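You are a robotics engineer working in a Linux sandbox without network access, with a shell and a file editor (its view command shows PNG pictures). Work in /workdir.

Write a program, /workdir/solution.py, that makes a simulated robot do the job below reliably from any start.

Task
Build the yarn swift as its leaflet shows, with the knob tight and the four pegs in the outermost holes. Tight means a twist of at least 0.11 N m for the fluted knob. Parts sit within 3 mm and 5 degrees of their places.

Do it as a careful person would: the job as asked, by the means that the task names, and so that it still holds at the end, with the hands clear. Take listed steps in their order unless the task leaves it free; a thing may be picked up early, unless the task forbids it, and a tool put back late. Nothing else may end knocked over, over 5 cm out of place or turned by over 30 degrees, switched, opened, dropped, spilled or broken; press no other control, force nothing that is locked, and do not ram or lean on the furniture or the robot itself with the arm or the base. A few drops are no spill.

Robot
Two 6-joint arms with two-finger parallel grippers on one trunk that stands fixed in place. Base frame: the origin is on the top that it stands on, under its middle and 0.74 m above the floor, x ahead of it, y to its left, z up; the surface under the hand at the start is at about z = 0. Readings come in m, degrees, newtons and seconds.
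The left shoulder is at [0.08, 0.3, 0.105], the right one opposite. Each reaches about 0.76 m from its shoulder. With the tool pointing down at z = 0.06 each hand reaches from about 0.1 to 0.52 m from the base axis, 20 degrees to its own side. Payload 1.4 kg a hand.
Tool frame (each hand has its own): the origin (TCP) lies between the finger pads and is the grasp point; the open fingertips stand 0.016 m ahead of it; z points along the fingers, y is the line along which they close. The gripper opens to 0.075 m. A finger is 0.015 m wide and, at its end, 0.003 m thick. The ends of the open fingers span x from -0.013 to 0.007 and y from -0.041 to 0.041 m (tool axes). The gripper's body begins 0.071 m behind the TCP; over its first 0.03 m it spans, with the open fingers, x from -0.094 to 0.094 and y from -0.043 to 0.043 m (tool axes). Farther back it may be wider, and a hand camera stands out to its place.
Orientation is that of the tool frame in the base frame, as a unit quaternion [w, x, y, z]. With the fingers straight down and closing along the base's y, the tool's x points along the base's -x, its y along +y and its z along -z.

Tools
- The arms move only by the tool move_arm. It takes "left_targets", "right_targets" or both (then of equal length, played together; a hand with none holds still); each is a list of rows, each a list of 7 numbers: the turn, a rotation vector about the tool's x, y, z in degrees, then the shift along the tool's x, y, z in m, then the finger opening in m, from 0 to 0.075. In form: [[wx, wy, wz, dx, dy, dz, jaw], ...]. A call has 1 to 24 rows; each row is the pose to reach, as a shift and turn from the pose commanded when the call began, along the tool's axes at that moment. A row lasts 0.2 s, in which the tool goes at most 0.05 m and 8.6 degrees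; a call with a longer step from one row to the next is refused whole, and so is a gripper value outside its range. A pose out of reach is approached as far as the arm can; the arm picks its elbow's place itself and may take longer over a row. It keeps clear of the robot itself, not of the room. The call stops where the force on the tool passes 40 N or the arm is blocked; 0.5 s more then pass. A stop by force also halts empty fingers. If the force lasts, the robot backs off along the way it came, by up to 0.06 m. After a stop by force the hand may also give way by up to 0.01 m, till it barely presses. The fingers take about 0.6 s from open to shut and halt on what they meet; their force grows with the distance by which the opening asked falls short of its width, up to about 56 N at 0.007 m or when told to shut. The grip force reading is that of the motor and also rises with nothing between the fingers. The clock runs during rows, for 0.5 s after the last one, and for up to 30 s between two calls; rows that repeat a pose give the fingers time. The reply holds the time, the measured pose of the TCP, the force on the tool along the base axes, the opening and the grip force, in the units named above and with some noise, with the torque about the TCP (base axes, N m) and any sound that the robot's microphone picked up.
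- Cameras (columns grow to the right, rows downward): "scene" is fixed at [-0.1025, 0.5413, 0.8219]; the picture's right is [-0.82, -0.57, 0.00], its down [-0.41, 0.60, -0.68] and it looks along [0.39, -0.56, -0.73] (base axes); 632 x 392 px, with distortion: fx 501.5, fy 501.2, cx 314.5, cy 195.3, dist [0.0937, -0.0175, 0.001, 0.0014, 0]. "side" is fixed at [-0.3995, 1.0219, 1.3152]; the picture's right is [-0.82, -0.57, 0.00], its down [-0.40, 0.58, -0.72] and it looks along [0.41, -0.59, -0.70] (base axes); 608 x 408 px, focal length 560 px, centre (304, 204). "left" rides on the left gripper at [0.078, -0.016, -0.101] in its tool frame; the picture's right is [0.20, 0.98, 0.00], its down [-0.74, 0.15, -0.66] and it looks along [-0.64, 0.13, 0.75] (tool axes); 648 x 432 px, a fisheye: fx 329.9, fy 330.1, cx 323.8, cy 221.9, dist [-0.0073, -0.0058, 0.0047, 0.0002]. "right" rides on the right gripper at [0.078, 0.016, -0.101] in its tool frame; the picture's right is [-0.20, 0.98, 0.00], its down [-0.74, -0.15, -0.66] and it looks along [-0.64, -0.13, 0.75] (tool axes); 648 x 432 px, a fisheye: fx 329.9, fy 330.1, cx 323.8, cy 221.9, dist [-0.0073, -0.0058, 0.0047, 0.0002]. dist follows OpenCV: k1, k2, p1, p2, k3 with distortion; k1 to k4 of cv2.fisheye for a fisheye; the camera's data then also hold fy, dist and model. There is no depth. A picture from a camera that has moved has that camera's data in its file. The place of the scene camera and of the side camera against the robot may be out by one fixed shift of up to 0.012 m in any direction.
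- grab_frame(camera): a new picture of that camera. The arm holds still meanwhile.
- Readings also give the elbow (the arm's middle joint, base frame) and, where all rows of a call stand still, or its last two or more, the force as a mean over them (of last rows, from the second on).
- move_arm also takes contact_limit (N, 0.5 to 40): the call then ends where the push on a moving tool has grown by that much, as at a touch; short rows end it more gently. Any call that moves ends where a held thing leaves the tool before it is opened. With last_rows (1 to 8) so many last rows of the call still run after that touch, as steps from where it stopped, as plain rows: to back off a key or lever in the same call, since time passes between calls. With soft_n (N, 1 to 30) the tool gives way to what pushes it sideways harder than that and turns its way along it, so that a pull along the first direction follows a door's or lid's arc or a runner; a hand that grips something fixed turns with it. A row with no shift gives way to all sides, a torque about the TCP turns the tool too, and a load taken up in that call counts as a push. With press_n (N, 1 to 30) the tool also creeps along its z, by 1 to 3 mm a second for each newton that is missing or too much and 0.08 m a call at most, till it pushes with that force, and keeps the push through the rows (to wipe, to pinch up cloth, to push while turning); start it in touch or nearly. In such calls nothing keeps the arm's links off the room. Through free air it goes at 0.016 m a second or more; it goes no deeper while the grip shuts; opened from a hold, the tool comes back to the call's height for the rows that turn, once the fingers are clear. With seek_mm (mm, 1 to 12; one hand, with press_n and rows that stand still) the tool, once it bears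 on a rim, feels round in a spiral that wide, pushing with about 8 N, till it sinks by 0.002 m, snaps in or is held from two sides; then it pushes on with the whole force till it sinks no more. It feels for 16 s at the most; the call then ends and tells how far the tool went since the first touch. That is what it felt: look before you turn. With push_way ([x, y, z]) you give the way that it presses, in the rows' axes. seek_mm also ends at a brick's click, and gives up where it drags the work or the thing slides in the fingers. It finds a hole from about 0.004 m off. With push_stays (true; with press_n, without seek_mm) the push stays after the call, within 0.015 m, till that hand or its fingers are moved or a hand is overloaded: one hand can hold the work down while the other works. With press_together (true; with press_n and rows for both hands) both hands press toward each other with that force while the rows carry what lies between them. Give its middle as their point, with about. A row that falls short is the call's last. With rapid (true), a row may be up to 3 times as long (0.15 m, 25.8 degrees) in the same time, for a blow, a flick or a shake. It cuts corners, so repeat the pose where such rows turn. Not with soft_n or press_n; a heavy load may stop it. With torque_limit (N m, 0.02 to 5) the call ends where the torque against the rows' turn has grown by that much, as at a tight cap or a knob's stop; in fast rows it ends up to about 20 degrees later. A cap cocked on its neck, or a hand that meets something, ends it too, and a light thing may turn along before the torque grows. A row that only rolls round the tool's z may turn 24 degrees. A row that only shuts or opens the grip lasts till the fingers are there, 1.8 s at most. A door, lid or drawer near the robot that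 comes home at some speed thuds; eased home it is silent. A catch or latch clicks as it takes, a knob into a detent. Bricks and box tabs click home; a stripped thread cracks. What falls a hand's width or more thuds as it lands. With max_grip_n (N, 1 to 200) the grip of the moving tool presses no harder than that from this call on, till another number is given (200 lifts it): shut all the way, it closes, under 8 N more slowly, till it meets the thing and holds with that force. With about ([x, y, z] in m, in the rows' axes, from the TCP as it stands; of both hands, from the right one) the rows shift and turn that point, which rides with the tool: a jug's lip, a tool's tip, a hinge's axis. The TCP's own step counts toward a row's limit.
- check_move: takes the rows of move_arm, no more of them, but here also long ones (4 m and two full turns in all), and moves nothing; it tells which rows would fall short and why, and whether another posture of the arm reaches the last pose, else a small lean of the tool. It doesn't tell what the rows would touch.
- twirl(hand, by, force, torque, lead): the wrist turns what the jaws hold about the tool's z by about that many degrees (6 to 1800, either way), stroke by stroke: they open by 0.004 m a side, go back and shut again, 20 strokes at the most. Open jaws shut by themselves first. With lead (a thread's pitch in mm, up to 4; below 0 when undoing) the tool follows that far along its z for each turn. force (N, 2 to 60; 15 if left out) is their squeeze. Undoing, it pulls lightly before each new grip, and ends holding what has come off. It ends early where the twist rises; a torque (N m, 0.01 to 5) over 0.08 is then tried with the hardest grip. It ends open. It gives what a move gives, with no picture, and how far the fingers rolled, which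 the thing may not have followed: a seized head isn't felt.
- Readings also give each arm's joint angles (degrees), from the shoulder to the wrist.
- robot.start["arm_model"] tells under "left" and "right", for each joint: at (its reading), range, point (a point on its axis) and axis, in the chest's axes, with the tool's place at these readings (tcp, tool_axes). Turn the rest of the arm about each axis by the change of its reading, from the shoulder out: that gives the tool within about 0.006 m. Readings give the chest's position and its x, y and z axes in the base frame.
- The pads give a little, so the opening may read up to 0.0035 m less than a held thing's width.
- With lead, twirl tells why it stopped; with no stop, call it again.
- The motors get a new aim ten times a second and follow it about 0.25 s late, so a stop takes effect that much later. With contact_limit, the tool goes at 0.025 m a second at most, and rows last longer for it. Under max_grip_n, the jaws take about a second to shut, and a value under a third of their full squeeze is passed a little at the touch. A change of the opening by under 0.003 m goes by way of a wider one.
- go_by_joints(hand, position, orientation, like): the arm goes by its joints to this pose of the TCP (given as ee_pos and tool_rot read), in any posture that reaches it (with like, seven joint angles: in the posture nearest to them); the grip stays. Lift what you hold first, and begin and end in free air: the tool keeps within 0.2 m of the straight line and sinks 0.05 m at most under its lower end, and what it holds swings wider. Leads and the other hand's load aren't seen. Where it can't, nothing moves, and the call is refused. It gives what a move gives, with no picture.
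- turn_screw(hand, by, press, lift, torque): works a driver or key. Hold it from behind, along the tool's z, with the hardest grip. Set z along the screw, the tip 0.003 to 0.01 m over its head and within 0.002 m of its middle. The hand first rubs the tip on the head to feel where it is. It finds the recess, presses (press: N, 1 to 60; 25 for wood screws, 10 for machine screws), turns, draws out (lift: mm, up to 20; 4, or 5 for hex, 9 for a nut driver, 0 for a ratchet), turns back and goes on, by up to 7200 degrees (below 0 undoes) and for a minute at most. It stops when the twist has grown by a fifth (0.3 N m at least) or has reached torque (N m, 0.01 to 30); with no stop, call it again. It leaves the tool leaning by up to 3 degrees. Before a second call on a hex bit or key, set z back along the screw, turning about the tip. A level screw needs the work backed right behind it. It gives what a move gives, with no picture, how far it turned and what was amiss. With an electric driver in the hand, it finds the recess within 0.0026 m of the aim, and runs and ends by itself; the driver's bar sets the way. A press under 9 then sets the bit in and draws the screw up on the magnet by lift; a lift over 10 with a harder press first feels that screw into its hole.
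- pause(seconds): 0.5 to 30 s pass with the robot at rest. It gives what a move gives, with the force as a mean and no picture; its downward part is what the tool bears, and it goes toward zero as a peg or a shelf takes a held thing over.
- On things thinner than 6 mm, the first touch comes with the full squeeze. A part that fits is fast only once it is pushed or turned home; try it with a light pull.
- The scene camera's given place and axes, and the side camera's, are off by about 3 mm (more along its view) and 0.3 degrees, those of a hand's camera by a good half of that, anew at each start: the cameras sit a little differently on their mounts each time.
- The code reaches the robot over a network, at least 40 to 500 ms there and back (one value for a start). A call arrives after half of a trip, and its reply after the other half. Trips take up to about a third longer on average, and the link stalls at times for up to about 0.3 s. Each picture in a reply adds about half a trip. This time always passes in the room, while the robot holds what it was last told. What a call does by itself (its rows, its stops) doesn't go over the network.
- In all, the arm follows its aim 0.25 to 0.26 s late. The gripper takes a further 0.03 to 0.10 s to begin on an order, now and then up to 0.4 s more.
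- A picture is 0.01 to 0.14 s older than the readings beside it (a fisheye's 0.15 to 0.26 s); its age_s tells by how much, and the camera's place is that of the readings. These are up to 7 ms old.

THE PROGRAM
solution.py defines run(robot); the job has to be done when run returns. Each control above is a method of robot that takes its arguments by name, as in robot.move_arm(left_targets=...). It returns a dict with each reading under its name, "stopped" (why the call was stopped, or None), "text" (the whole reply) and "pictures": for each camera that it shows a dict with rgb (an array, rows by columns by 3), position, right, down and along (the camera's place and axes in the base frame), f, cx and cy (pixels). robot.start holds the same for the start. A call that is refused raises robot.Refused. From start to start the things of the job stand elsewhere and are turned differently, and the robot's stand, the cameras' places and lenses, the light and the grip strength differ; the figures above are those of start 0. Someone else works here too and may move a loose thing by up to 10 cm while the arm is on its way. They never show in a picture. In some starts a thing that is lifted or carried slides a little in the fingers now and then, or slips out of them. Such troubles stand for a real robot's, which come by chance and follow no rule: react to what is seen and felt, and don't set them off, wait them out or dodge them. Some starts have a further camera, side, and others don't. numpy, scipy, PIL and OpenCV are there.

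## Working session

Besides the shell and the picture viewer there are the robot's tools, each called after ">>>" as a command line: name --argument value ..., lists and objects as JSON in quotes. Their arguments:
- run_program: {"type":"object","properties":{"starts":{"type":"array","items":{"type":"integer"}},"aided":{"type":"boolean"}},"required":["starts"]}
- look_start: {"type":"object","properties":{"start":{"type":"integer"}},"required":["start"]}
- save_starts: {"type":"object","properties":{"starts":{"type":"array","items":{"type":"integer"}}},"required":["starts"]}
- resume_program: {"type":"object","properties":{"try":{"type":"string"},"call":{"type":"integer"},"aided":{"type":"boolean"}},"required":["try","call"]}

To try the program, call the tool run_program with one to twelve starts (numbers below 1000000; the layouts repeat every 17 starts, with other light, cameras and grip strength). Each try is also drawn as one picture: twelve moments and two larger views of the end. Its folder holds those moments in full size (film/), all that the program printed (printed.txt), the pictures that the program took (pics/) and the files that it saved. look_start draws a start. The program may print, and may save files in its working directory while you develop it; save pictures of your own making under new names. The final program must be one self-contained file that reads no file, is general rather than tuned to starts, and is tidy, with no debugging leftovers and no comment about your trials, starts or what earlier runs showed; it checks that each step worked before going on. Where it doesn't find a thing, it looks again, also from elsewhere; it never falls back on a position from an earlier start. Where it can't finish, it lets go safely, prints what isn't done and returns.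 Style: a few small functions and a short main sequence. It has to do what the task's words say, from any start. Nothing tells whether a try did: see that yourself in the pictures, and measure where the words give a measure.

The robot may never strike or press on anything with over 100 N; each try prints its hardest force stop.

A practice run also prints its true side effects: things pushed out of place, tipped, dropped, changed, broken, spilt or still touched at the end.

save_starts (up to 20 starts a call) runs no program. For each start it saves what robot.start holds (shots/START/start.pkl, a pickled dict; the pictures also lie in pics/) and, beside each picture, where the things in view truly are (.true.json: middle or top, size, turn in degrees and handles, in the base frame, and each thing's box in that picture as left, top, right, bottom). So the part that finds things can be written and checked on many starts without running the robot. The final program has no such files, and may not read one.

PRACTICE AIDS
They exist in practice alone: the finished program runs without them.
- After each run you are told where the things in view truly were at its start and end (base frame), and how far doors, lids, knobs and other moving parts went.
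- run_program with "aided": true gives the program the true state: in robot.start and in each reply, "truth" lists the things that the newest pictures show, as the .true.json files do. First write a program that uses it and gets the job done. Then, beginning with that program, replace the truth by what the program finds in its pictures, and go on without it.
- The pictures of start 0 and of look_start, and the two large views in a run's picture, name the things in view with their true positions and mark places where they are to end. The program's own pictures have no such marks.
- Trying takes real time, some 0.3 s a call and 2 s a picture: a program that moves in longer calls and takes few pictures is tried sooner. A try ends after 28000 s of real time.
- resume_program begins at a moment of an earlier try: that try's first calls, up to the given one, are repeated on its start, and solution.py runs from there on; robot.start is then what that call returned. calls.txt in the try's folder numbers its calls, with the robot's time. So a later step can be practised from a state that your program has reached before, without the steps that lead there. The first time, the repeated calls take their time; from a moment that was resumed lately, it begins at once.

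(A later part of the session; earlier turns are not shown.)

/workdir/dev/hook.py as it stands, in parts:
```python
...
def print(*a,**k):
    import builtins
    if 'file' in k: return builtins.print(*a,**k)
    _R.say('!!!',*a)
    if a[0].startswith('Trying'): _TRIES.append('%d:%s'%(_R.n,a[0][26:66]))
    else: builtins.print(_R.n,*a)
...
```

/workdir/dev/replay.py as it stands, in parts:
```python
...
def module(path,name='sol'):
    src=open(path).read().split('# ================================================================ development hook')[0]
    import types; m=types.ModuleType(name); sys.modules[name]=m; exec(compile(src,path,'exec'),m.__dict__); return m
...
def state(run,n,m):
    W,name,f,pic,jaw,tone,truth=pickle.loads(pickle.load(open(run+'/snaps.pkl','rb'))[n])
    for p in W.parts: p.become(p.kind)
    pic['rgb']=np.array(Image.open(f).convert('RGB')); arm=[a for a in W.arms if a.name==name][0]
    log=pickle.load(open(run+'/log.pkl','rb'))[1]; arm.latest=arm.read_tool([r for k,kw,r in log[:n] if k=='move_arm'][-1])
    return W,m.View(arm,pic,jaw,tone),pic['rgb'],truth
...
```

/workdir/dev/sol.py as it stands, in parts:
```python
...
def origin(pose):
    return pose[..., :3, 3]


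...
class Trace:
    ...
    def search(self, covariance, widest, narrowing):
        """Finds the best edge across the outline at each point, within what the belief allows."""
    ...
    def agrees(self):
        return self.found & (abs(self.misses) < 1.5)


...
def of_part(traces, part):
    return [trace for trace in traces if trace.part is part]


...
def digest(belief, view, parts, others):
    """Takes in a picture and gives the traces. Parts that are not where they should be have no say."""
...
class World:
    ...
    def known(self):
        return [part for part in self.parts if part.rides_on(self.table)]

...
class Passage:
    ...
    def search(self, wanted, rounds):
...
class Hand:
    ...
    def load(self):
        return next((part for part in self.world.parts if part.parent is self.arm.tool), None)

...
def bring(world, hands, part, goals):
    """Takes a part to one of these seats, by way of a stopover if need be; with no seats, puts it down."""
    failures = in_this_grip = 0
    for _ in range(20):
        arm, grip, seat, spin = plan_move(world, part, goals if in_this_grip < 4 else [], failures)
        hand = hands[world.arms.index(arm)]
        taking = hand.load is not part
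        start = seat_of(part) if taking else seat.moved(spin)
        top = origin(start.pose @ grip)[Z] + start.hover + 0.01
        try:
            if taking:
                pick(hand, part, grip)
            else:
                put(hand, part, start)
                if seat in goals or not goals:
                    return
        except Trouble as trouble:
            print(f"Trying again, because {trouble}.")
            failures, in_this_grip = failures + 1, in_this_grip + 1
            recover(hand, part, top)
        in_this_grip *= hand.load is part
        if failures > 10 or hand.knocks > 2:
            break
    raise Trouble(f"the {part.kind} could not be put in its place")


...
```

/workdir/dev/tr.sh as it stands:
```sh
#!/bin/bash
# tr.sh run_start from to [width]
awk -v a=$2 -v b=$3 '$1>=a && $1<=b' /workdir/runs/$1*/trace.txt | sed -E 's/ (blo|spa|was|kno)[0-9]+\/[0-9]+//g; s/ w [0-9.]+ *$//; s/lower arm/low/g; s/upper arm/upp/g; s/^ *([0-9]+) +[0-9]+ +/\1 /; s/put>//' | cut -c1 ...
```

```bash
cd /workdir/dev; for s in 51 52 54 56 60; do echo "--- $s"; grep -E '!!!|===' /workdir/runs/023_start$s/trace.txt | cut -c1-150 | sed -E 's/^ *([0-9]+) +[0-9]+ +/\1 /; s/Trying again, because//; s/posture//' | head -34; done
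```

```text
--- 51
28 === PICK spacer right [135.0 -176.0 0.0]  [58.82 0.14 0.02 -43.76 0.01 -0.00]
40 === PUT spacer right [280.9 -149.8 26.1]  [34.27 0.27 0.04 -19.64 0.52 -0.03]
61 === PICK lower arm left [443.4 272.0 -0.0]  [-3.89 0.42 0.02 3.49 30.11 0.03]
73 === PUT lower arm left [279.4 -149.9 48.6]  [-65.80 0.53 0.07 -29.21 30.15 0.04]
93 === PICK upper arm right [388.3 -399.9 -0.1]  [-14.58 0.37 0.02 26.04 10.11 -0.18]
107 === PUT upper arm right [279.5 -148.5 48.4]  [30.51 0.29 0.07 -36.13 10.19 0.14]
137 !!!  the foot had to be looked for.
137 === PUT upper arm right [278.4 -150.9 47.9]  [30.33 0.29 0.07 -33.27 7.65 -0.16]
161 !!!  the foot had to be looked for.
161 === PUT upper arm right [277.7 -150.7 47.9]  [30.69 0.29 0.07 -30.92 9.06 -1.04]
194 !!!  the foot had to be looked for.
194 === PUT upper arm right [278.8 -151.6 47.9]  [30.52 0.29 0.07 -29.96 14.64 -0.55]
218 !!!  the foot had to be looked for.
218 === PUT upper arm right [200.0 -400.0 0.0]  [-41.50 0.20 0.02 -31.47 10.53 -0.37]
231 === PICK upper arm right [199.6 -399.8 0.0]  [-41.44 0.20 0.02 -33.30 -0.03 -0.01]
239 === PUT upper arm right [278.7 -148.8 47.7]  [31.03 0.29 0.07 -31.09 1.64 0.48]
258 !!!  the foot had to be looked for.
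258 === PUT upper arm right [277.5 -151.7 47.9]  [30.82 0.29 0.07 -26.79 0.20 0.22]
284 !!!  the foot had to be looked for.
284 === PUT upper arm right [276.1 -152.2 47.9]  [30.90 0.29 0.06 -25.71 1.94 0.13]
319 !!!  the foot had to be looked for.
319 === PUT upper arm right [277.9 -150.8 48.0]  [31.24 0.29 0.06 -25.30 10.38 0.29]
342 !!!  the foot had to be looked for.
342 === PUT upper arm right [360.0 -400.0 0.0]  [-15.56 0.34 0.02 32.08 7.30 0.13]
355 === PICK upper arm right [360.7 -398.9 -0.1]  [-15.28 0.34 0.02 30.29 10.00 -0.00]
364 === PUT upper arm right [277.1 -149.7 48.1]  [31.36 0.29 0.07 -27.13 10.59 0.10]
388 !!!  the foot had to be looked for.
388 === PUT upper arm right [276.4 -150.1 47.9]  [31.27 0.29 0.06 -25.73 20.43 -0.01]
410 !!!  the foot had to be looked for.
410 === PUT upper arm right [276.9 -151.3 47.9]  [30.90 0.29 0.06 -25.34 14.27 -0.40]
434 !!!  the foot had to be looked for.
434 !!! Stopped, because the upper arm could not be put in its place. Not done: the upper arm, the washer, the knob, tightening the knob, the pe
434 === PUT upper arm right [400.0 40.0 0.0]  [47.65 0.51 0.01 44.54 23.50 -0.38]
459 !!!  the upper arm does not go down.
--- 52
28 === PICK spacer right [166.7 -432.3 -0.0]  [-51.11 0.17 0.02 81.14 9.99 0.01]
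39 === PUT spacer right [408.1 -297.6 26.0]  [0.36 0.35 0.04 14.80 11.10 -0.08]
63 === PICK foot right [406.8 -297.4 0.5]  [0.47 0.35 0.07 43.58 9.79 -0.05]
76 === PUT foot right [376.8 -372.4 0.0]  [-12.82 0.32 0.07 -17.53 10.44 0.03]
92 === PICK lower arm right [306.4 -24.2 -0.0]  [44.84 0.39 0.02 -42.87 10.00 -0.02]
100 === PUT lower arm right [374.2 -372.5 48.2]  [-16.89 0.35 0.07 -42.79 10.33 -0.15]
126 === PICK upper arm right [224.2 -533.1 -0.4]  [-49.98 0.31 0.02 48.95 9.88 -0.23]
137 === PUT upper arm right [373.2 -371.6 48.3]  [-9.23 0.35 0.07 39.22 10.02 0.48]
141 !!!  the foot had to be looked for.
141 !!! Stopped, because no hand can bring the upper arm to its place. Not done: the upper arm, the washer, the knob, tightening the knob, the p
141 === PUT upper arm right [440.0 -80.0 0.0]  [28.03 0.47 0.02 -29.26 20.58 -0.24]
158 !!! retries 1 141:foot had to be looked for. calls 158 sim 301 real 574
--- 54
28 === PICK spacer right [162.5 -10.0 -0.0]  [70.53 0.31 0.02 -10.46 19.99 0.02]
38 === PUT spacer right [345.4 15.2 26.3]  [47.87 0.43 0.04 12.45 21.14 0.10]
58 === PICK foot right [344.7 14.9 0.4]  [47.85 0.42 0.07 -2.70 9.79 0.16]
72 === PUT foot right [344.7 -0.1 0.0]  [46.50 0.41 0.07 -0.61 8.29 -0.26]
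87 === PICK lower arm left [499.1 387.0 0.3]  [11.32 0.48 0.02 1.55 20.03 0.02]
100 === PUT lower arm left [342.5 -1.4 48.0]  [-46.72 0.45 0.07 1.84 19.76 0.21]
121 === PICK upper arm right [353.9 -222.5 -0.4]  [13.17 0.33 0.02 -15.52 20.00 -0.11]
134 === PUT upper arm right [341.4 -0.6 47.3]  [46.62 0.44 0.06 -1.73 20.62 -0.05]
163 !!!  the upper arm does not go down.
164 === PUT upper arm right [343.5 -1.8 48.3]  [46.47 0.44 0.06 0.37 22.47 0.45]
192 !!!  the upper arm does not go down.
193 === PUT upper arm right [343.6 -1.5 48.2]  [46.79 0.44 0.06 4.07 24.24 0.63]
214 !!!  the foot had to be looked for.
214 === PUT upper arm right [341.8 -2.1 47.9]  [46.97 0.44 0.06 5.12 24.03 -0.21]
236 !!!  the foot had to be looked for.
236 === PUT upper arm right [320.0 -320.0 0.0]  [-0.66 0.29 0.02 30.39 29.21 0.03]
251 === PICK upper arm right [321.0 -318.2 0.1]  [-8.63 0.23 0.02 38.54 9.98 -0.01]
262 === PUT upper arm right [341.1 -0.3 47.4]  [46.31 0.38 0.06 6.33 10.50 0.20]
291 !!!  the upper arm does not go down.
292 === PUT upper arm right [339.5 -1.6 47.6]  [46.30 0.38 0.06 7.22 11.32 0.18]
323 === PICK washer right [153.0 153.0 0.1]  [78.40 0.46 0.02 41.82 10.08 0.01]
333 === PUT washer right [340.9 -3.0 67.6]  [46.56 0.41 0.09 28.16 10.27 -0.25]
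335 !!!  the foot is not where it was.
336 === PUT washer right [375.4 -26.2 67.8]  [40.97 0.42 0.09 3.56 10.37 -0.31]
356 === PICK knob left [495.4 272.0 -0.5]  [-3.67 0.44 0.02 -15.53 19.99 -0.11]
367 === PUT knob left [375.6 -25.3 84.8]  [-45.93 0.45 0.11 15.21 21.11 0.41]
505 === PICK peg left [363.8 195.1 8.9]  [-18.95 0.32 0.12 2.81 20.11 -0.29]
517 === PUT peg left [226.1 107.2 51.8]  [-49.29 0.25 0.17 22.23 20.50 0.54]
531 === PICK peg right [264.8 174.8 9.2]  [66.69 0.52 0.12 -26.02 30.16 -0.03]
544 === PUT peg right [520.9 -160.8 53.9]  [16.85 0.48 0.17 1.23 29.23 -1.07]
590 === PICK peg right [219.7 166.6 9.2]  [71.13 0.49 0.12 14.79 24.88 -0.10]
601 === PUT peg right [240.8 -174.2 52.7]  [34.93 0.22 0.17 14.98 25.12 -1.58]
619 !!! Stopped, because no hand can bring the peg to its place. Not done: the pegs.
620 !!! retries 6 163:upper arm does not go down. 192:upper arm does not go down. 214:foot had to be looked for. calls 620 sim 1383 real 2438
--- 56
28 === PICK spacer right [416.6 -92.8 -0.0]  [30.16 0.41 0.02 -0.22 10.00 -0.01]
39 === PUT spacer right [261.4 -28.6 26.1]  [53.40 0.34 0.05 -22.55 10.81 -0.04]
60 === PICK foot left [262.9 -30.8 0.6]  [-58.47 0.39 0.07 -1.73 10.13 0.00]
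74 === PUT foot left [247.9 -45.8 0.0]  [-61.49 0.39 0.07 0.92 9.88 0.22]
89 === PICK lower arm left [140.7 236.2 -0.2]  [-9.90 0.13 0.02 54.68 -0.05 -0.10]
98 !!!  the left arm was stopped (stopped in row 2 (left hand): the force on the tool passed its limit at 40 N (the readin
99 === PUT lower arm left [245.7 -42.6 48.0]  [-53.42 0.36 0.07 113.43 0.02 0.00]
126 === PICK upper arm right [489.0 -246.6 -0.0]  [9.88 0.46 0.02 40.93 10.02 -0.12]
136 === PUT upper arm right [245.1 -43.0 48.4]  [48.47 0.32 0.07 -78.43 11.37 1.09]
181 !!!  the foot is not to be found.
181 === PUT upper arm right [249.7 -42.1 48.6]  [48.13 0.33 0.07 -74.48 16.77 1.22]
184 !!!  the lower arm is not where it was.
185 === PUT upper arm right [249.3 -41.5 48.6]  [48.64 0.33 0.07 -63.05 16.92 1.18]
208 !!!  the foot had to be looked for.
208 === PUT upper arm right [250.5 -42.2 48.0]  [48.80 0.34 0.07 -55.65 17.19 -0.13]
234 !!!  the foot had to be looked for.
234 === PUT upper arm right [320.0 -400.0 0.0]  [-17.66 0.30 0.02 33.83 22.63 0.68]
248 === PICK upper arm right [321.9 -398.5 0.0]  [-17.07 0.31 0.02 32.58 9.94 -0.01]
259 === PUT upper arm right [249.5 -41.8 48.0]  [49.29 0.34 0.07 -48.02 10.51 0.19]
260 !!!  the right arm was stopped (stopped in row 8 (right hand): the held thing left the tool; the commanded pose is now 
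264 === PICK upper arm right [347.8 -381.7 0.1]  [-19.15 0.27 0.02 30.55 10.01 -0.06]
275 !!!  the upper arm does not lie well in the hand.
279 === PICK upper arm right [343.9 -381.9 0.0]  [-13.41 0.32 0.02 25.65 0.01 -0.03]
287 === PUT upper arm right [251.4 -43.1 48.1]  [48.99 0.34 0.07 -50.04 0.79 0.37]
288 !!!  the right arm was stopped (stopped in row 8 (right hand): the held thing left the tool; the commanded pose is now 
291 === PICK upper arm right [361.4 -376.8 0.0]  [-11.79 0.34 0.02 25.14 9.91 -0.06]
301 === PUT upper arm right [249.3 -42.8 48.1]  [49.20 0.34 0.07 -49.80 10.38 0.66]
347 !!!  the foot is not to be found.
347 === PUT upper arm right [249.5 -41.5 48.3]  [49.31 0.34 0.07 -47.87 18.36 0.81]
349 !!!  the lower arm is not where it was.
350 === PUT upper arm right [250.1 -42.7 48.4]  [49.51 0.34 0.07 -42.07 18.36 0.84]
388 !!!  the foot had to be looked for.
388 === PUT upper arm right [250.7 -43.8 48.1]  [49.84 0.34 0.07 -36.10 23.02 0.83]
409 !!!  the foot had to be looked for.
--- 60
29 === PICK spacer left [167.0 168.4 0.0]  [-50.88 0.17 0.02 50.63 9.99 -0.01]
39 === PUT spacer left [387.4 197.3 26.3]  [-17.45 0.34 0.04 17.39 10.70 -0.10]
60 === PICK foot left [384.6 197.6 0.6]  [-17.49 0.34 0.07 3.42 9.92 -0.09]
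74 === PUT foot left [354.6 212.6 0.0]  [-16.56 0.31 0.07 6.27 9.95 0.10]
89 === PICK lower arm left [450.9 528.7 -0.1]  [29.15 0.48 0.02 -17.02 20.01 0.01]
101 === PUT lower arm left [352.3 213.7 48.1]  [-12.02 0.33 0.07 47.12 19.90 0.06]
120 === PICK upper arm left [256.1 -140.1 -0.2]  [-63.28 0.50 0.02 45.07 19.85 -0.02]
132 === PUT upper arm left [351.1 214.4 48.4]  [-19.78 0.33 0.07 -33.90 19.80 -0.19]
152 === PICK washer left [317.2 20.5 -0.0]  [-47.38 0.38 0.02 17.76 10.06 0.03]
162 === PUT washer left [352.5 214.6 68.1]  [-16.24 0.30 0.09 -12.96 10.43 0.07]
175 === PICK knob left [223.3 266.3 -0.6]  [-11.64 0.17 0.02 44.79 19.91 0.00]
177 !!!  the knob is not where it was.
179 !!! Stopped, because no hand can bring the knob to its place. Not done: the knob, tightening the knob, the pegs.
180 !!! retries 1 177:knob is not where it was. calls 180 sim 271 real 498
```

```bash
cd /workdir/dev; ./tr.sh 023_start51 112 142 260
```

```text
112 r align>settle 4 tcp [311.0 -153.7 108.1] lag [0.1 -0.8 -0.2 0.2 0.4 -0.1] miss [0.5 -1.1 -5.4]
113 r align>settle 4 tcp [311.3 -152.7 111.7] lag [0.1 -0.6 -0.3 0.5 0.4 0.1] miss [0.8 -0.1 -1.5]
114 r align>settle 4 tcp [310.0 -153.2 112.8] lag [0.0 -0.5 -0.3 0.4 0.5 0.2] miss [-0.5 -0.6 -0.4]
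115 r align>settle 4 tcp [311.2 -152.6 114.1] lag [0.1 -0.5 -0.1 0.4 0.4 0.4] miss [0.8 -0.0 1.0]
116 LOOK align foo100/40 low99/117 upp*85/85 guess 0 1.02 inhand [35.0 0.2 10.5] off [0.3 0.1 49.2] upp err [-0.9 0.6 1.8] tilt 0.0/1 yaw -0.2 low err [-0.2 1.5 0.6] tilt 0.0/0 yaw 0.6
117 r align>settle 3 tcp [311.6 -152.5 114.4] lag [0.1 -0.6 0.2 0.1 0.3 0.3] miss [0.3 0.2 1.2]
118 r slide_down 4 tcp [310.5 -152.9 101.1] lag [0.0 -0.2 -0.3 0.4 0.3 0.2] miss [-0.7 -0.1 0.8]
119 LOOK slide_down foo92/40 low99/117 upp*92/86 guess 0 1.09 inhand [35.1 0.2 10.5] off [-0.8 -0.1 35.9] upp err [-1.0 1.4 1.5] tilt 0.2/1 yaw -0.3 low err [-0.3 1.5 0.6] tilt 0.5/0 yaw 0.6
120 r slide_down 4 tcp [310.7 -152.1 88.3] lag [-0.1 -0.6 0.1 0.0 0.4 0.2] miss [-0.5 0.7 1.0]
121 LOOK slide_down foo80/40 low98/111 upp*96/86 guess 0 1.13 inhand [35.1 0.2 10.5] off [-0.5 0.3 23.0] upp err [-0.8 2.0 1.6] tilt 0.5/1 yaw -0.1 low err [-0.3 1.7 0.6] tilt 0.5/0 yaw 0.7
122 r slide_down 4 tcp [310.3 -152.3 75.9] lag [-0.1 -0.2 -0.1 0.1 0.4 0.1] miss [-0.8 0.3 1.6]
123 LOOK slide_down foo42/40 low98/92 upp*98/72 guess 0 1.14 inhand [35.0 0.2 10.3] off [-0.9 0.1 10.8] upp err [-1.1 1.9 1.4] tilt 0.6/1 yaw -0.1 low err [-0.3 1.9 0.6] tilt 0.6/0 yaw 0.6
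124 r slide_down 4 tcp [310.2 -152.2 67.2] lag [-0.0 0.2 0.1 -0.3 0.3 0.1] miss [-0.9 0.2 5.0]
125 LOOK slide_down foo18/40 low99/92 upp*90/72 guess 0 1.03 inhand [35.1 0.2 10.3] off [-0.8 0.2 1.7] upp err [-1.2 2.0 1.4] tilt 1.0/2 yaw -0.2 low err [-0.3 1.8 0.6] tilt 0.6/0 yaw 0.6
125 FIND foot False 1 [0.18] [278.8 -149.2 0.6]
126 r search>travel 12 tcp [218.1 -161.1 179.3] lag [-0.4 -0.3 0.4 9.5 -3.8 -11.0] miss [17.8 42.3 12.4] w 34.0  the right upp leant on something, up to 8 N
127 LOOK slide_down>search foo77/40 low99/106 upp*80/84 peg100/50 peg100/60 peg93/60 peg10/59 guess 5 0.80 inhand [34.2 1.9 15.6] off [-81.9 -16.8 107.2] upp err [-0.3 -0.2 2.1] tilt 19.2/20 yaw -0.1 low err [0.4 1.3 0.5] tilt 0.9/0 yaw -0.5
127 FIND foot False 2 [0.25] [279.7 -149.4 0.6]
128 r search>travel 15 tcp [133.0 -125.1 177.9] lag [0.2 -0.3 0.8 5.0 -5.6 -8.0] miss [-11.0 30.3 10.0] w 33.8  the right upp leant on something, up to 9 N
129 LOOK slide_down>search foo92/40 low87/58 upp*93/86 peg100/58 peg100/25 guess 0 0.93 inhand [34.7 1.7 15.8] off [-168.6 6.0 106.7] upp err [-2.1 -0.3 1.8] tilt 14.3/14 yaw 0.1 low err [0.3 1.2 0.5] tilt 0.9/0 yaw -0.5
129 FIND foot False 3 [0.39] [279.7 -149.4 0.6]
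130 r search>travel 19 tcp [237.8 -245.7 177.8] lag [-0.1 -0.3 1.1 3.6 -5.5 -8.6] miss [11.8 27.2 9.4] w 33.8  the right upp leant on something, up to 8 N
131 LOOK slide_down>search foo100/40 low91/101 upp*83/85 peg100/4 peg100/40 guess 12 0.83 inhand [34.3 1.3 16.2] off [-69.1 -91.5 105.2] upp err [0.7 0.2 0.5] tilt 12.2/11 yaw 0.5 low err [0.0 1.3 0.6] tilt 1.0/0 yaw -0.3
131 FIND foot False 4 [0.44 0.44] [279.5 -149.2 0.6]
132 r search>travel 10 tcp [288.5 -280.5 196.0] lag [0.0 0.0 -1.2 -3.7 -4.7 -7.0] miss [-21.2 19.6 -5.8] w 33.8  the right upp leant on something, up to 7 N
133 LOOK slide_down>search foo100/40 low93/55 upp*87/86 guess 0 1.00 inhand [34.5 1.2 16.3] off [-20.8 -121.0 122.7] upp err [0.0 -0.1 0.1] tilt 10.9/11 yaw 0.1 low err [0.1 1.1 0.6] tilt 1.0/0 yaw -0.3
133 FIND foot False 5 [0.52 0.52] [279.6 -149.3 0.6]
134 r search>travel 16 tcp [278.0 -431.9 204.2] lag [-0.2 -0.2 0.1 1.2 -3.2 -7.6] miss [13.2 11.7 3.9] w 33.8  the right upp leant on something, up to 5 N
135 LOOK slide_down>search upp*84/86 guess 0 1.01 inhand [34.7 1.1 15.7] off [-19.0 -261.7 128.7] upp err [-0.2 -2.8 1.0] tilt 15.1/15 yaw 0.5 low err [0.1 1.1 0.6] tilt 1.0/0 yaw -0.3
135 FIND foot False 6 [0.51 0.52] [279.6 -149.3 0.6]
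136 r search>travel 23 tcp [261.5 -138.7 204.2] lag [0.1 -0.5 0.1 2.1 -3.3 -7.7] miss [-3.4 17.8 4.5] w 33.8  the right upp leant on something, up to 5 N
137 LOOK slide_down>search foo100/39 low99/100 upp*90/86 peg100/61 peg100/61 peg100/59 guess 0 1.07 inhand [34.7 1.0 15.7] off [-44.1 3.0 129.8] upp err [-1.6 1.7 2.0] tilt 15.3/15 yaw -0.2 low err [-0.2 1.8 0.5] tilt 1.2/0 yaw -0.4
137 FIND foot True 7 [0.00 0.57 0.57] [278.5 -151.0 -0.1]
137 !!! Trying again, because the foot had to be looked for.
137 === PUT upp right [278.4 -150.9 47.9] posture [30.33 0.29 0.07 -33.27 7.65 -0.16]
138 r travel 13 tcp [310.2 -153.5 126.9] lag [0.0 -0.4 -0.2 0.4 0.3 0.1] miss [-0.2 0.1 0.7] w 33.8  the right upp leant on something, up to 4 N
139 LOOK align foo100/40 low99/120 upp*89/86 guess 0 1.06 inhand [34.5 1.0 15.7] off [-0.7 -0.5 58.5] upp err [-0.9 1.1 1.5] tilt 0.4/1 yaw -0.1 low err [-0.3 0.6 -0.0] tilt 0.2/0 yaw -0.7
140 r align>settle 3 tcp [310.9 -152.7 115.8] lag [0.0 -0.6 -0.2 0.5 0.2 0.1] miss [0.2 0.6 -0.4]
141 LOOK align foo93/40 low99/117 upp*87/86 guess 0 1.04 inhand [34.4 0.9 15.7] off [0.2 0.5 47.4] upp err [-0.0 1.1 1.4] tilt 0.1/1 yaw -0.5 low err [-0.2 0.6 -0.0] tilt 0.2/0 yaw -0.5
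142 r align>settle 3 tcp [310.8 -152.7 115.5] lag [0.0 -0.7 -0.2 0.4 0.3 0.0] miss [0.1 0.5 -0.7]
```

```bash
cd /workdir/dev; export OMP_NUM_THREADS=1 OPENBLAS_NUM_THREADS=1; cat t_show.py; (python replay.py /workdir/runs/023_start51 versions/v03.py 165 & python replay.py /workdir/runs/023_start54 versions/v03.py 325; wait) 2>&1 | tail -5
```

```text
from replay import *
m=module('sol.py'); run=glob.glob('/workdir/runs/'+sys.argv[1]+'*')[0]; ims=[]; k=float(sys.argv[3]) if len(sys.argv)>3 else 1
for n in eval(sys.argv[2]):
    W,v,rgb,truth=state(run,n,m); T=m.digest(W.belief,v,W.known(),W.known()); im=draw(v,rgb,T,k)
    if len(sys.argv)>4: x0,y0,x1,y1=[int(k*a) for a in eval(sys.argv[4])]; im=im[y0:y1,x0:x1].copy()
    cv2.putText(im,str(n),(5,20),0,0.7,(255,0,255),2); ims.append(im)
save('/tmp/s.png',grid(ims,2))
                 ~~~~~~~~~^^
  File "/workdir/dev/replay.py", line 32, in snap2
    tone=h.table_tone; v=snap(h); room,h.world.room=h.world.room,None
         ^^^^^^^^^^^^
AttributeError: 'Hand' object has no attribute 'table_tone'
```

```bash
cd /workdir/dev; export OMP_NUM_THREADS=1 OPENBLAS_NUM_THREADS=1; sed -i 's/tone=h.table_tone;/tone=h.view and h.view.table;/' replay.py; (python replay.py /workdir/runs/023_start51 versions/v03.py 165 & python replay.py /workdir/runs/023_start54 versions/v03.py 340; wait) 2>&1 | tail -5; python t_show.py 023_start51 "[121,123,125,127]" 1.2
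```

```text
Trying again, because the foot had to be looked for.
Trying again, because the foot had to be looked for.
Trying again, because the upper arm does not go down.
Trying again, because the foot is not where it was.
115
```

View /tmp/s.png

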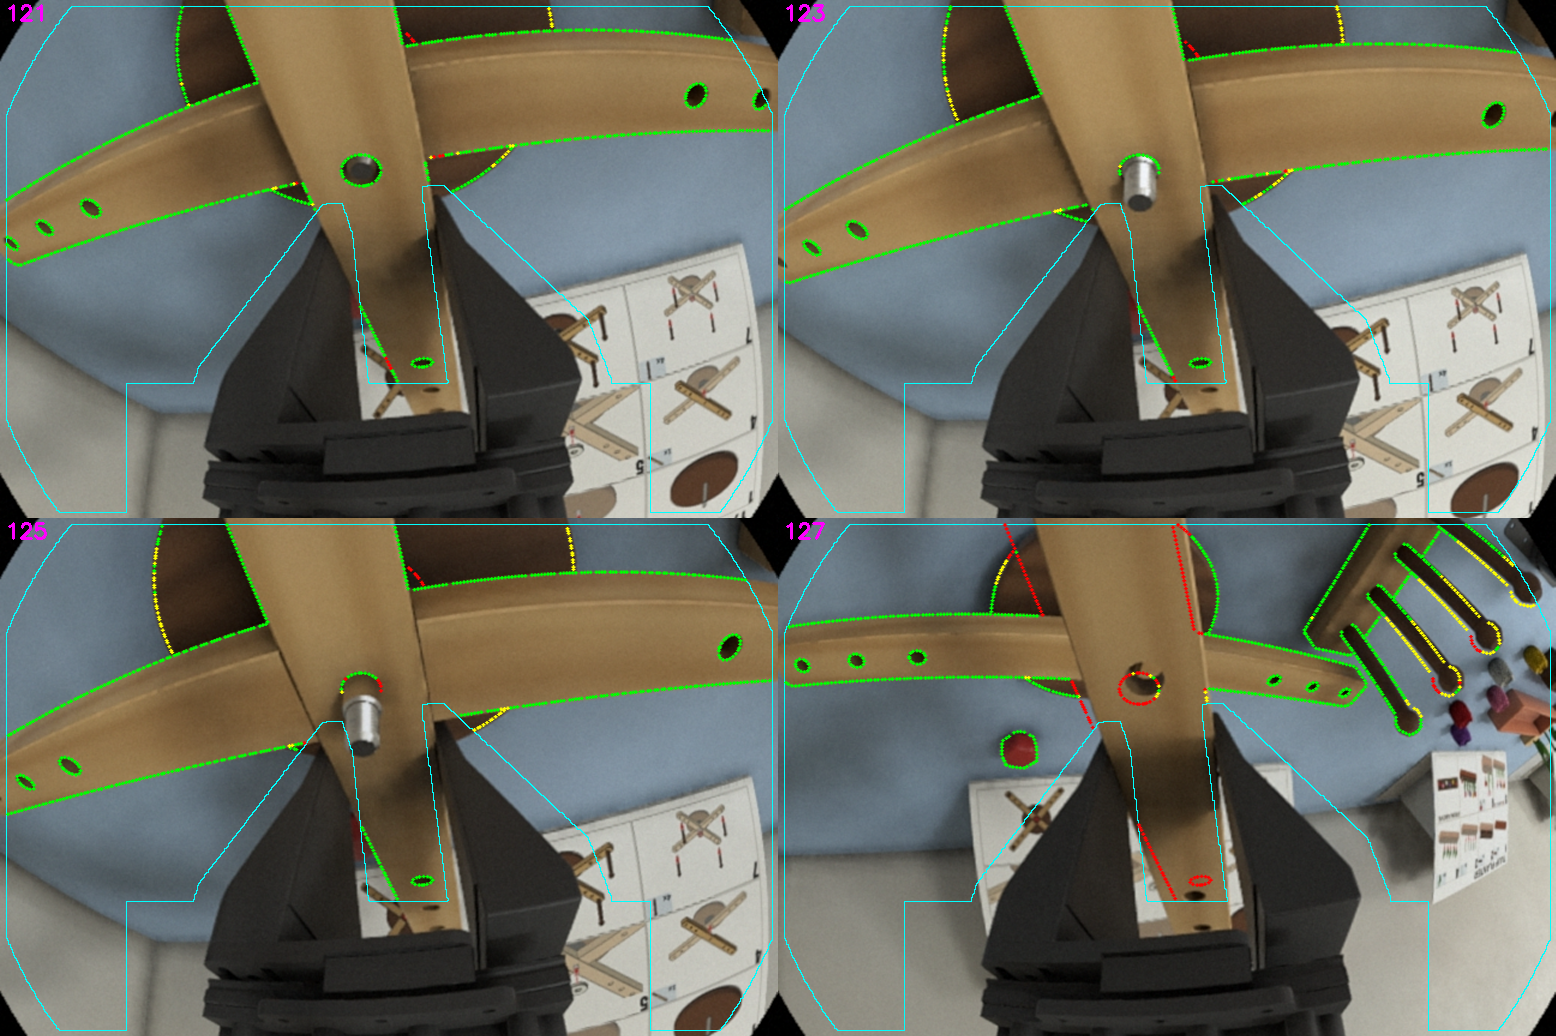

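```bash
cd /workdir/dev; export OMP_NUM_THREADS=1 OPENBLAS_NUM_THREADS=1; cat > t_miss.py <<'E'
from replay import *
m=module('sol.py')
for a in sys.argv[1:]:
  run=glob.glob('/workdir/runs/'+a+'*')[0]; S=pickle.load(open(run+'/snaps.pkl','rb'))
  for n in sorted(S)[12:60]:
    W,v,rgb,truth=state(run,n,m); T=m.digest(W.belief,v,W.known(),W.known()); cam=m.origin(v.arm.camera.pose)
    for t in m.of_part(T,W.foot):
        d=np.linalg.norm(t.points-cam,axis=1); z=t.points[:,2]
        f=t.found
        if f.sum()>10 and d.mean()<0.2: print(n,'d %.2f'%d.mean(),'share %.2f'%t.agrees().mean(),'found %.2f'%f.mean(),'px %.1f sd %.1f'%(np.median(t.misses[f]),t.misses[f].std()),'by z',' '.join('%.1f'%np.median((t.misses*d/0.33)[f&(z>=lo)&(z<hi)]) if (f&(z>=lo)&(z<hi)).sum()>3 else '-' for lo,hi in ((-1,0.008),(0.008,0.0205),(0.0205,0.023),(0.023,0.0245),(0.0245,1))))
E
python t_miss.py 023_start51 023_start54 | awk 'NR%2==0'
```

```text
53 d 0.18 share 1.00 found 1.00 px 0.9 sd 0.3 by z - 0.4 0.5 0.5 -
57 d 0.15 share 1.00 found 1.00 px 0.7 sd 0.2 by z - 0.2 0.4 0.3 0.3
87 d 0.17 share 1.00 found 1.00 px 0.5 sd 0.2 by z - - 0.2 0.2 0.2
121 d 0.19 share 0.81 found 1.00 px 1.3 sd 0.2 by z - - 0.8 0.7 -
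125 d 0.16 share 0.19 found 1.00 px 1.7 sd 0.4 by z - - 0.8 0.9 -
148 d 0.18 share 0.67 found 1.00 px 1.4 sd 0.5 by z - 1.2 0.7 0.8 -
153 d 0.16 share 0.29 found 1.00 px 1.8 sd 0.3 by z - 0.7 0.9 1.0 -
48 d 0.18 share 1.00 found 1.00 px 0.2 sd 0.4 by z - 0.1 0.2 0.1 -
52 d 0.16 share 0.91 found 0.97 px -0.0 sd 0.8 by z - -0.1 0.1 -0.1 -0.3
72 d 0.19 share 1.00 found 1.00 px -0.0 sd 0.2 by z - - - - -0.0
78 d 0.19 share 1.00 found 1.00 px -0.0 sd 0.1 by z - - - - -0.0
83 d 0.19 share 1.00 found 1.00 px -0.0 sd 0.2 by z - 0.1 0.0 -0.1 -0.1
113 d 0.18 share 1.00 found 1.00 px 0.7 sd 0.2 by z - 0.2 0.4 0.4 -
117 d 0.17 share 1.00 found 1.00 px 0.3 sd 0.1 by z - 0.1 0.2 0.2 -
148 d 0.18 share 0.53 found 1.00 px 1.5 sd 0.3 by z - 0.5 0.8 1.0 -
153 d 0.17 share 0.79 found 1.00 px 1.4 sd 0.4 by z - 0.5 0.7 0.9 -
159 d 0.17 share 0.90 found 1.00 px 1.2 sd 0.5 by z - 0.5 0.6 0.7 -
175 d 0.19 share 1.00 found 1.00 px 1.1 sd 0.2 by z - 0.6 0.6 0.6 -
179 d 0.17 share 0.88 found 1.00 px 1.3 sd 0.5 by z - 0.6 0.7 0.6 -
185 d 0.17 share 0.92 found 1.00 px 1.1 sd 0.5 by z - 0.6 0.6 0.6 -
```

```bash
cd /workdir/dev; ./tr.sh 023_start54 141 165 250 | grep -v settle
```

```text
143 LOOK align foo43/39 low94/111 upp*100/70 peg100/40 peg93/66 peg96/64 peg100/61 guess 0 1.15 inhand [37.0 0.2 4.1] off [-0.7 0.3 47.0] upp err [-2.4 0.3 1.0] tilt 0.2/0 yaw -0.1 low err [-0.8 0.9 0.0] tilt 0.1/0 yaw -0.2
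145 r slide_down 4 tcp [366.3 20.7 95.9] lag [0.0 -0.7 -0.4 -0.1 0.1 0.1] miss [0.3 -0.6 -1.5]
146 LOOK slide_down foo50/40 low97/106 upp*100/70 peg100/23 peg88/63 peg90/66 peg91/62 guess 0 1.15 inhand [37.1 0.2 4.1] off [-0.2 -0.7 31.5] upp err [-1.4 0.3 1.7] tilt 0.3/0 yaw -0.1 low err [-0.4 0.9 0.1] tilt 0.8/0 yaw -0.1
147 r slide_down 4 tcp [366.2 20.7 86.1] lag [-0.0 -0.8 0.9 -1.5 0.2 0.1] miss [-0.1 -0.6 3.5]
148 LOOK slide_down foo55/40 low97/88 upp*97/70 peg100/13 peg95/56 peg95/66 peg96/57 guess 0 1.13 inhand [37.2 0.2 4.0] off [0.2 -1.0 21.4] upp err [-2.4 0.2 1.5] tilt 0.5/1 yaw -0.2 low err [-0.6 1.1 0.1] tilt 0.7/0 yaw -0.1
149 r slide_down 4 tcp [366.7 21.0 84.7] lag [-0.0 0.0 1.5 -2.2 0.3 -0.0] miss [0.5 -0.7 12.2]
150 LOOK slide_down foo55/40 low97/88 upp*97/69 peg100/11 peg95/56 peg91/66 peg98/57 guess 1 0.98 inhand [37.2 0.0 2.7] off [0.4 -1.2 20.8] upp err [-2.1 0.2 0.9] tilt 0.9/0 yaw -0.3 low err [-1.7 1.1 0.1] tilt 0.8/0 yaw -0.1
151 r slide_down 22 tcp [366.4 21.6 86.8] lag [0.1 1.0 0.4 -1.7 0.4 0.3] miss [-0.1 -3.1 14.4]
152 r slide_down 6 tcp [367.4 20.3 86.9] lag [0.1 0.8 0.9 -1.6 0.4 0.2] miss [1.3 -1.5 14.6]
153 LOOK slide_down foo78/40 low96/88 upp*93/69 peg100/14 peg92/59 peg90/65 peg98/62 guess 0 1.07 inhand [37.1 0.0 2.6] off [1.0 -0.8 21.8] upp err [-1.2 -0.2 1.0] tilt 1.9/2 yaw -0.0 low err [-0.9 0.7 0.2] tilt 0.8/0 yaw 0.6
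154 r slide_down 22 tcp [367.4 21.1 87.4] lag [0.3 1.2 0.4 -1.6 0.1 0.1] miss [0.6 -3.4 15.1]
155 r slide_down 6 tcp [367.1 21.3 87.5] lag [-0.1 0.6 1.2 -1.8 0.3 -0.0] miss [0.7 -0.3 14.7]
156 LOOK slide_down foo85/40 low96/88 upp*92/69 peg100/15 peg88/62 peg93/65 peg100/62 guess 0 1.03 inhand [37.1 0.0 2.6] off [1.2 -0.6 21.8] upp err [-1.7 -0.6 1.0] tilt 1.9/2 yaw 0.5 low err [-0.8 0.1 0.2] tilt 0.9/0 yaw 0.3
157 r slide_down 22 tcp [366.7 22.1 87.1] lag [0.1 1.0 0.4 -1.6 0.3 0.4] miss [0.0 -3.1 14.1]
158 r slide_down 6 tcp [366.9 21.5 87.3] lag [-0.0 1.0 0.4 -1.1 0.3 0.1] miss [0.7 -0.7 14.7]
159 LOOK slide_down foo90/40 low98/88 upp*98/69 peg100/21 peg93/67 peg96/65 peg96/55 guess 0 1.13 inhand [37.0 0.0 2.4] off [1.0 -0.4 21.9] upp err [-1.9 -0.4 1.0] tilt 2.0/2 yaw 0.4 low err [-0.7 0.1 0.2] tilt 1.0/0 yaw 0.6
160 r slide_down 22 tcp [366.6 21.9 87.4] lag [0.2 1.1 0.4 -1.7 0.2 0.6] miss [0.1 -3.4 14.9]
161 r slide_down 6 tcp [366.9 21.4 87.5] lag [-0.0 0.8 0.7 -1.4 0.3 0.3] miss [0.8 -0.9 14.6]
162 LOOK slide_down foo90/40 low98/88 upp*95/69 peg100/22 peg89/67 peg95/65 peg98/53 guess 0 1.10 inhand [37.0 0.0 2.3] off [0.7 -0.6 21.9] upp err [-1.1 -0.5 1.1] tilt 2.1/2 yaw -0.2 low err [-0.6 0.2 0.2] tilt 0.8/0 yaw -0.1
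163 r slide_down 22 tcp [366.0 22.5 87.2] lag [0.1 1.2 0.3 -1.5 0.2 0.4] miss [-0.5 -3.0 14.3]
163 !!! Trying again, because the upp does not go down.
164 r recover>rise 7 tcp [365.6 21.4 130.7] lag [-0.0 -0.5 -0.6 -0.2 0.2 -0.1] miss [-0.4 -1.2 -1.0]
164 === PUT upp right [343.5 -1.8 48.3] posture [46.47 0.44 0.06 0.37 22.47 0.45]
165 r travel 3 tcp [366.6 21.6 122.1] lag [0.1 -0.6 -0.2 -0.3 -0.1 0.1] miss [0.2 -0.8 -0.3]
```

```bash
cd /workdir/dev; cat > t_ins.py <<'E'
import re,glob,sys
for run in sorted(glob.glob('/workdir/runs/'+sys.argv[1]+'*')):
    cur=None
    for l in list(open(run+'/trace.txt'))+['0 0 === ']:
        if '===' in l:
            if cur and len(cur)>1: print(run[-2:],*cur)
            g=re.search(r'PUT (\w+).* \[\S+ \S+ (\S+)\] post',l); cur=[l.split()[0]+' '+g[1][:3]] if g and float(g[2])>5 and (g[1]=='peg')==(len(sys.argv)>2) else None
        elif cur:
            if 'LOOK slide_down ' in l or 'LOOK plug_in ' in l:
                o=re.search(r'off \[(\S+) (\S+) (\S+)\].*? tilt (\S+)/(\S+)',l); cur.append('%.0f(%s,%s t%s)'%(float(o[3]),o[1],o[2],o[5]) if len(sys.argv)>2 or 17<float(o[3])<23 and 'upp' in cur[0] else '%.0f'%float(o[3]))
            elif re.search(r'slide_down [12]\d',l): cur.append('~')
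            elif '!!!' in l: cur.append('FAIL')
E
python t_ins.py 023 | cut -c1-260;  python t_ins.py 023 peg
```

```text
51 40 spa 56 42 28 14 -3
51 73 low 31 13 -0
51 107 upp 36 23 11 2 FAIL
51 137 upp 34 22(0.6,-0.1 t1) 11 10 ~ 1 FAIL
51 161 upp 34 21(0.2,-1.1 t1) 21(0.0,-1.2 t0) ~ 14 ~ ~ -10 FAIL
51 194 upp 35 21(-1.5,-1.0 t1) 21(-1.5,-1.1 t1) ~ 1 FAIL
51 239 upp 33 19(-0.6,-0.6 t1) 5 FAIL
51 258 upp 33 22(0.2,0.1 t1) 21(-0.2,0.4 t1) ~ 2 FAIL
51 284 upp 33 22(-0.1,0.4 t1) 21(-0.2,0.5 t2) ~ 11 ~ 1 FAIL
51 319 upp 34 21(-0.3,0.0 t1) 8 2 FAIL
51 364 upp 34 22(0.5,-0.8 t1) 20(0.4,-0.9 t1) ~ 14 FAIL
51 388 upp 34 21(-0.4,0.2 t1) 12 FAIL
51 410 upp 33 21(-0.2,0.0 t0) 21(-0.5,0.3 t1) ~ 21(-0.1,0.5 t1) ~ 20(-0.7,0.7 t2) ~ 11 FAIL FAIL
52 39 spa 56 43 32 19 6 -3
52 100 low 34 30 30 ~ 30 ~ 0
52 137 upp FAIL FAIL
53 38 spa 54 39 27 16 -2
53 102 low 27 9 -1
53 130 upp 32 17(-0.8,-0.3 t1) 5 2
53 162 was 16 1
53 187 kno -1
54 38 spa 51 36 24 12 -3
54 100 low 34 21 -1 0
54 134 upp 32 21(0.2,-1.0 t1) 21(0.4,-1.2 t0) ~ 22(1.0,-0.8 t2) ~ 22(1.2,-0.6 t2) ~ 22(1.0,-0.4 t2) ~ 22(0.7,-0.6 t2) ~ FAIL
54 164 upp 37 22(-0.5,-0.9 t1) 21(-0.3,-1.1 t1) ~ 22(0.5,-0.5 t2) ~ 22(0.7,-0.2 t2) ~ 22(0.8,-0.2 t2) ~ 22(0.3,-0.1 t2) ~ FAIL
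54 193 upp 35 20(-1.0,-0.5 t1) 9 FAIL
54 214 upp 32 16 FAIL
54 262 upp 35 20(0.4,-1.0 t1) 11 11 ~ 11 ~ 11 ~ 11 ~ 11 ~ FAIL
54 292 upp 36 21(-0.8,-0.8 t1) 11 11 ~ 11 ~ 11 ~ 11 ~ 1
54 333 was FAIL
54 336 was 10 2
54 367 kno -1
56 39 spa 54 41 28 16 -3
56 99 low 34 21 8 2
56 136 upp 36 22(0.0,-0.6 t2) 12 11 ~ 10 ~ 11 ~ 1 FAIL
56 181 upp FAIL
56 185 upp 36 25 22(-0.5,-0.5 t1) ~ 22(-1.4,0.9 t2) ~ 2 FAIL
56 208 upp 36 22(-0.2,-0.2 t1) 12 11 ~ 11 ~ 11 ~ 11 FAIL
56 259 upp FAIL
56 287 upp FAIL
56 301 upp 32 20(-0.3,0.2 t2) 12 11 ~ 10 ~ 8 ~ ~ -1 FAIL
56 347 upp FAIL
56 350 upp 34 20(-0.4,-0.3 t1) 12 11 ~ 11 FAIL
56 388 upp 36 21(-0.9,-1.0 t1) 21(-1.0,-0.8 t1) ~ 2 FAIL FAIL
60 39 spa 54 41 28 16 -3
60 101 low 42 31 30 ~ 0
60 132 upp 33 20(-1.0,0.4 t1) 4 2
60 162 was 12 2
53 321 peg 6(-0.4,1.1 t0) 2(-0.3,0.4 t0)
53 350 peg 4(-1.0,0.8 t1) 2(-0.8,1.0 t1)
53 389 peg 10(2.2,-0.4 t1) 9(3.8,-0.6 t1) 10(0.8,2.0 t1) 10(1.9,1.9 t1) 2(2.6,0.5 t2) -3(2.6,0.2 t2)
53 456 peg 12(-0.9,-0.3 t1) 12(-0.4,-0.9 t1) 6(2.1,0.1 t1) -2(2.0,0.1 t1) FAIL FAIL
54 517 peg 5(-0.8,0.5 t0) 2(-0.6,0.6 t0)
54 544 peg 11(0.5,-0.3 t1) 9(1.8,-0.6 t1) 3(2.2,0.1 t2) -4(2.5,-0.2 t1)
54 601 peg 4(-0.2,-0.1 t0) 0(-0.7,-0.3 t0) FAIL FAIL
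```

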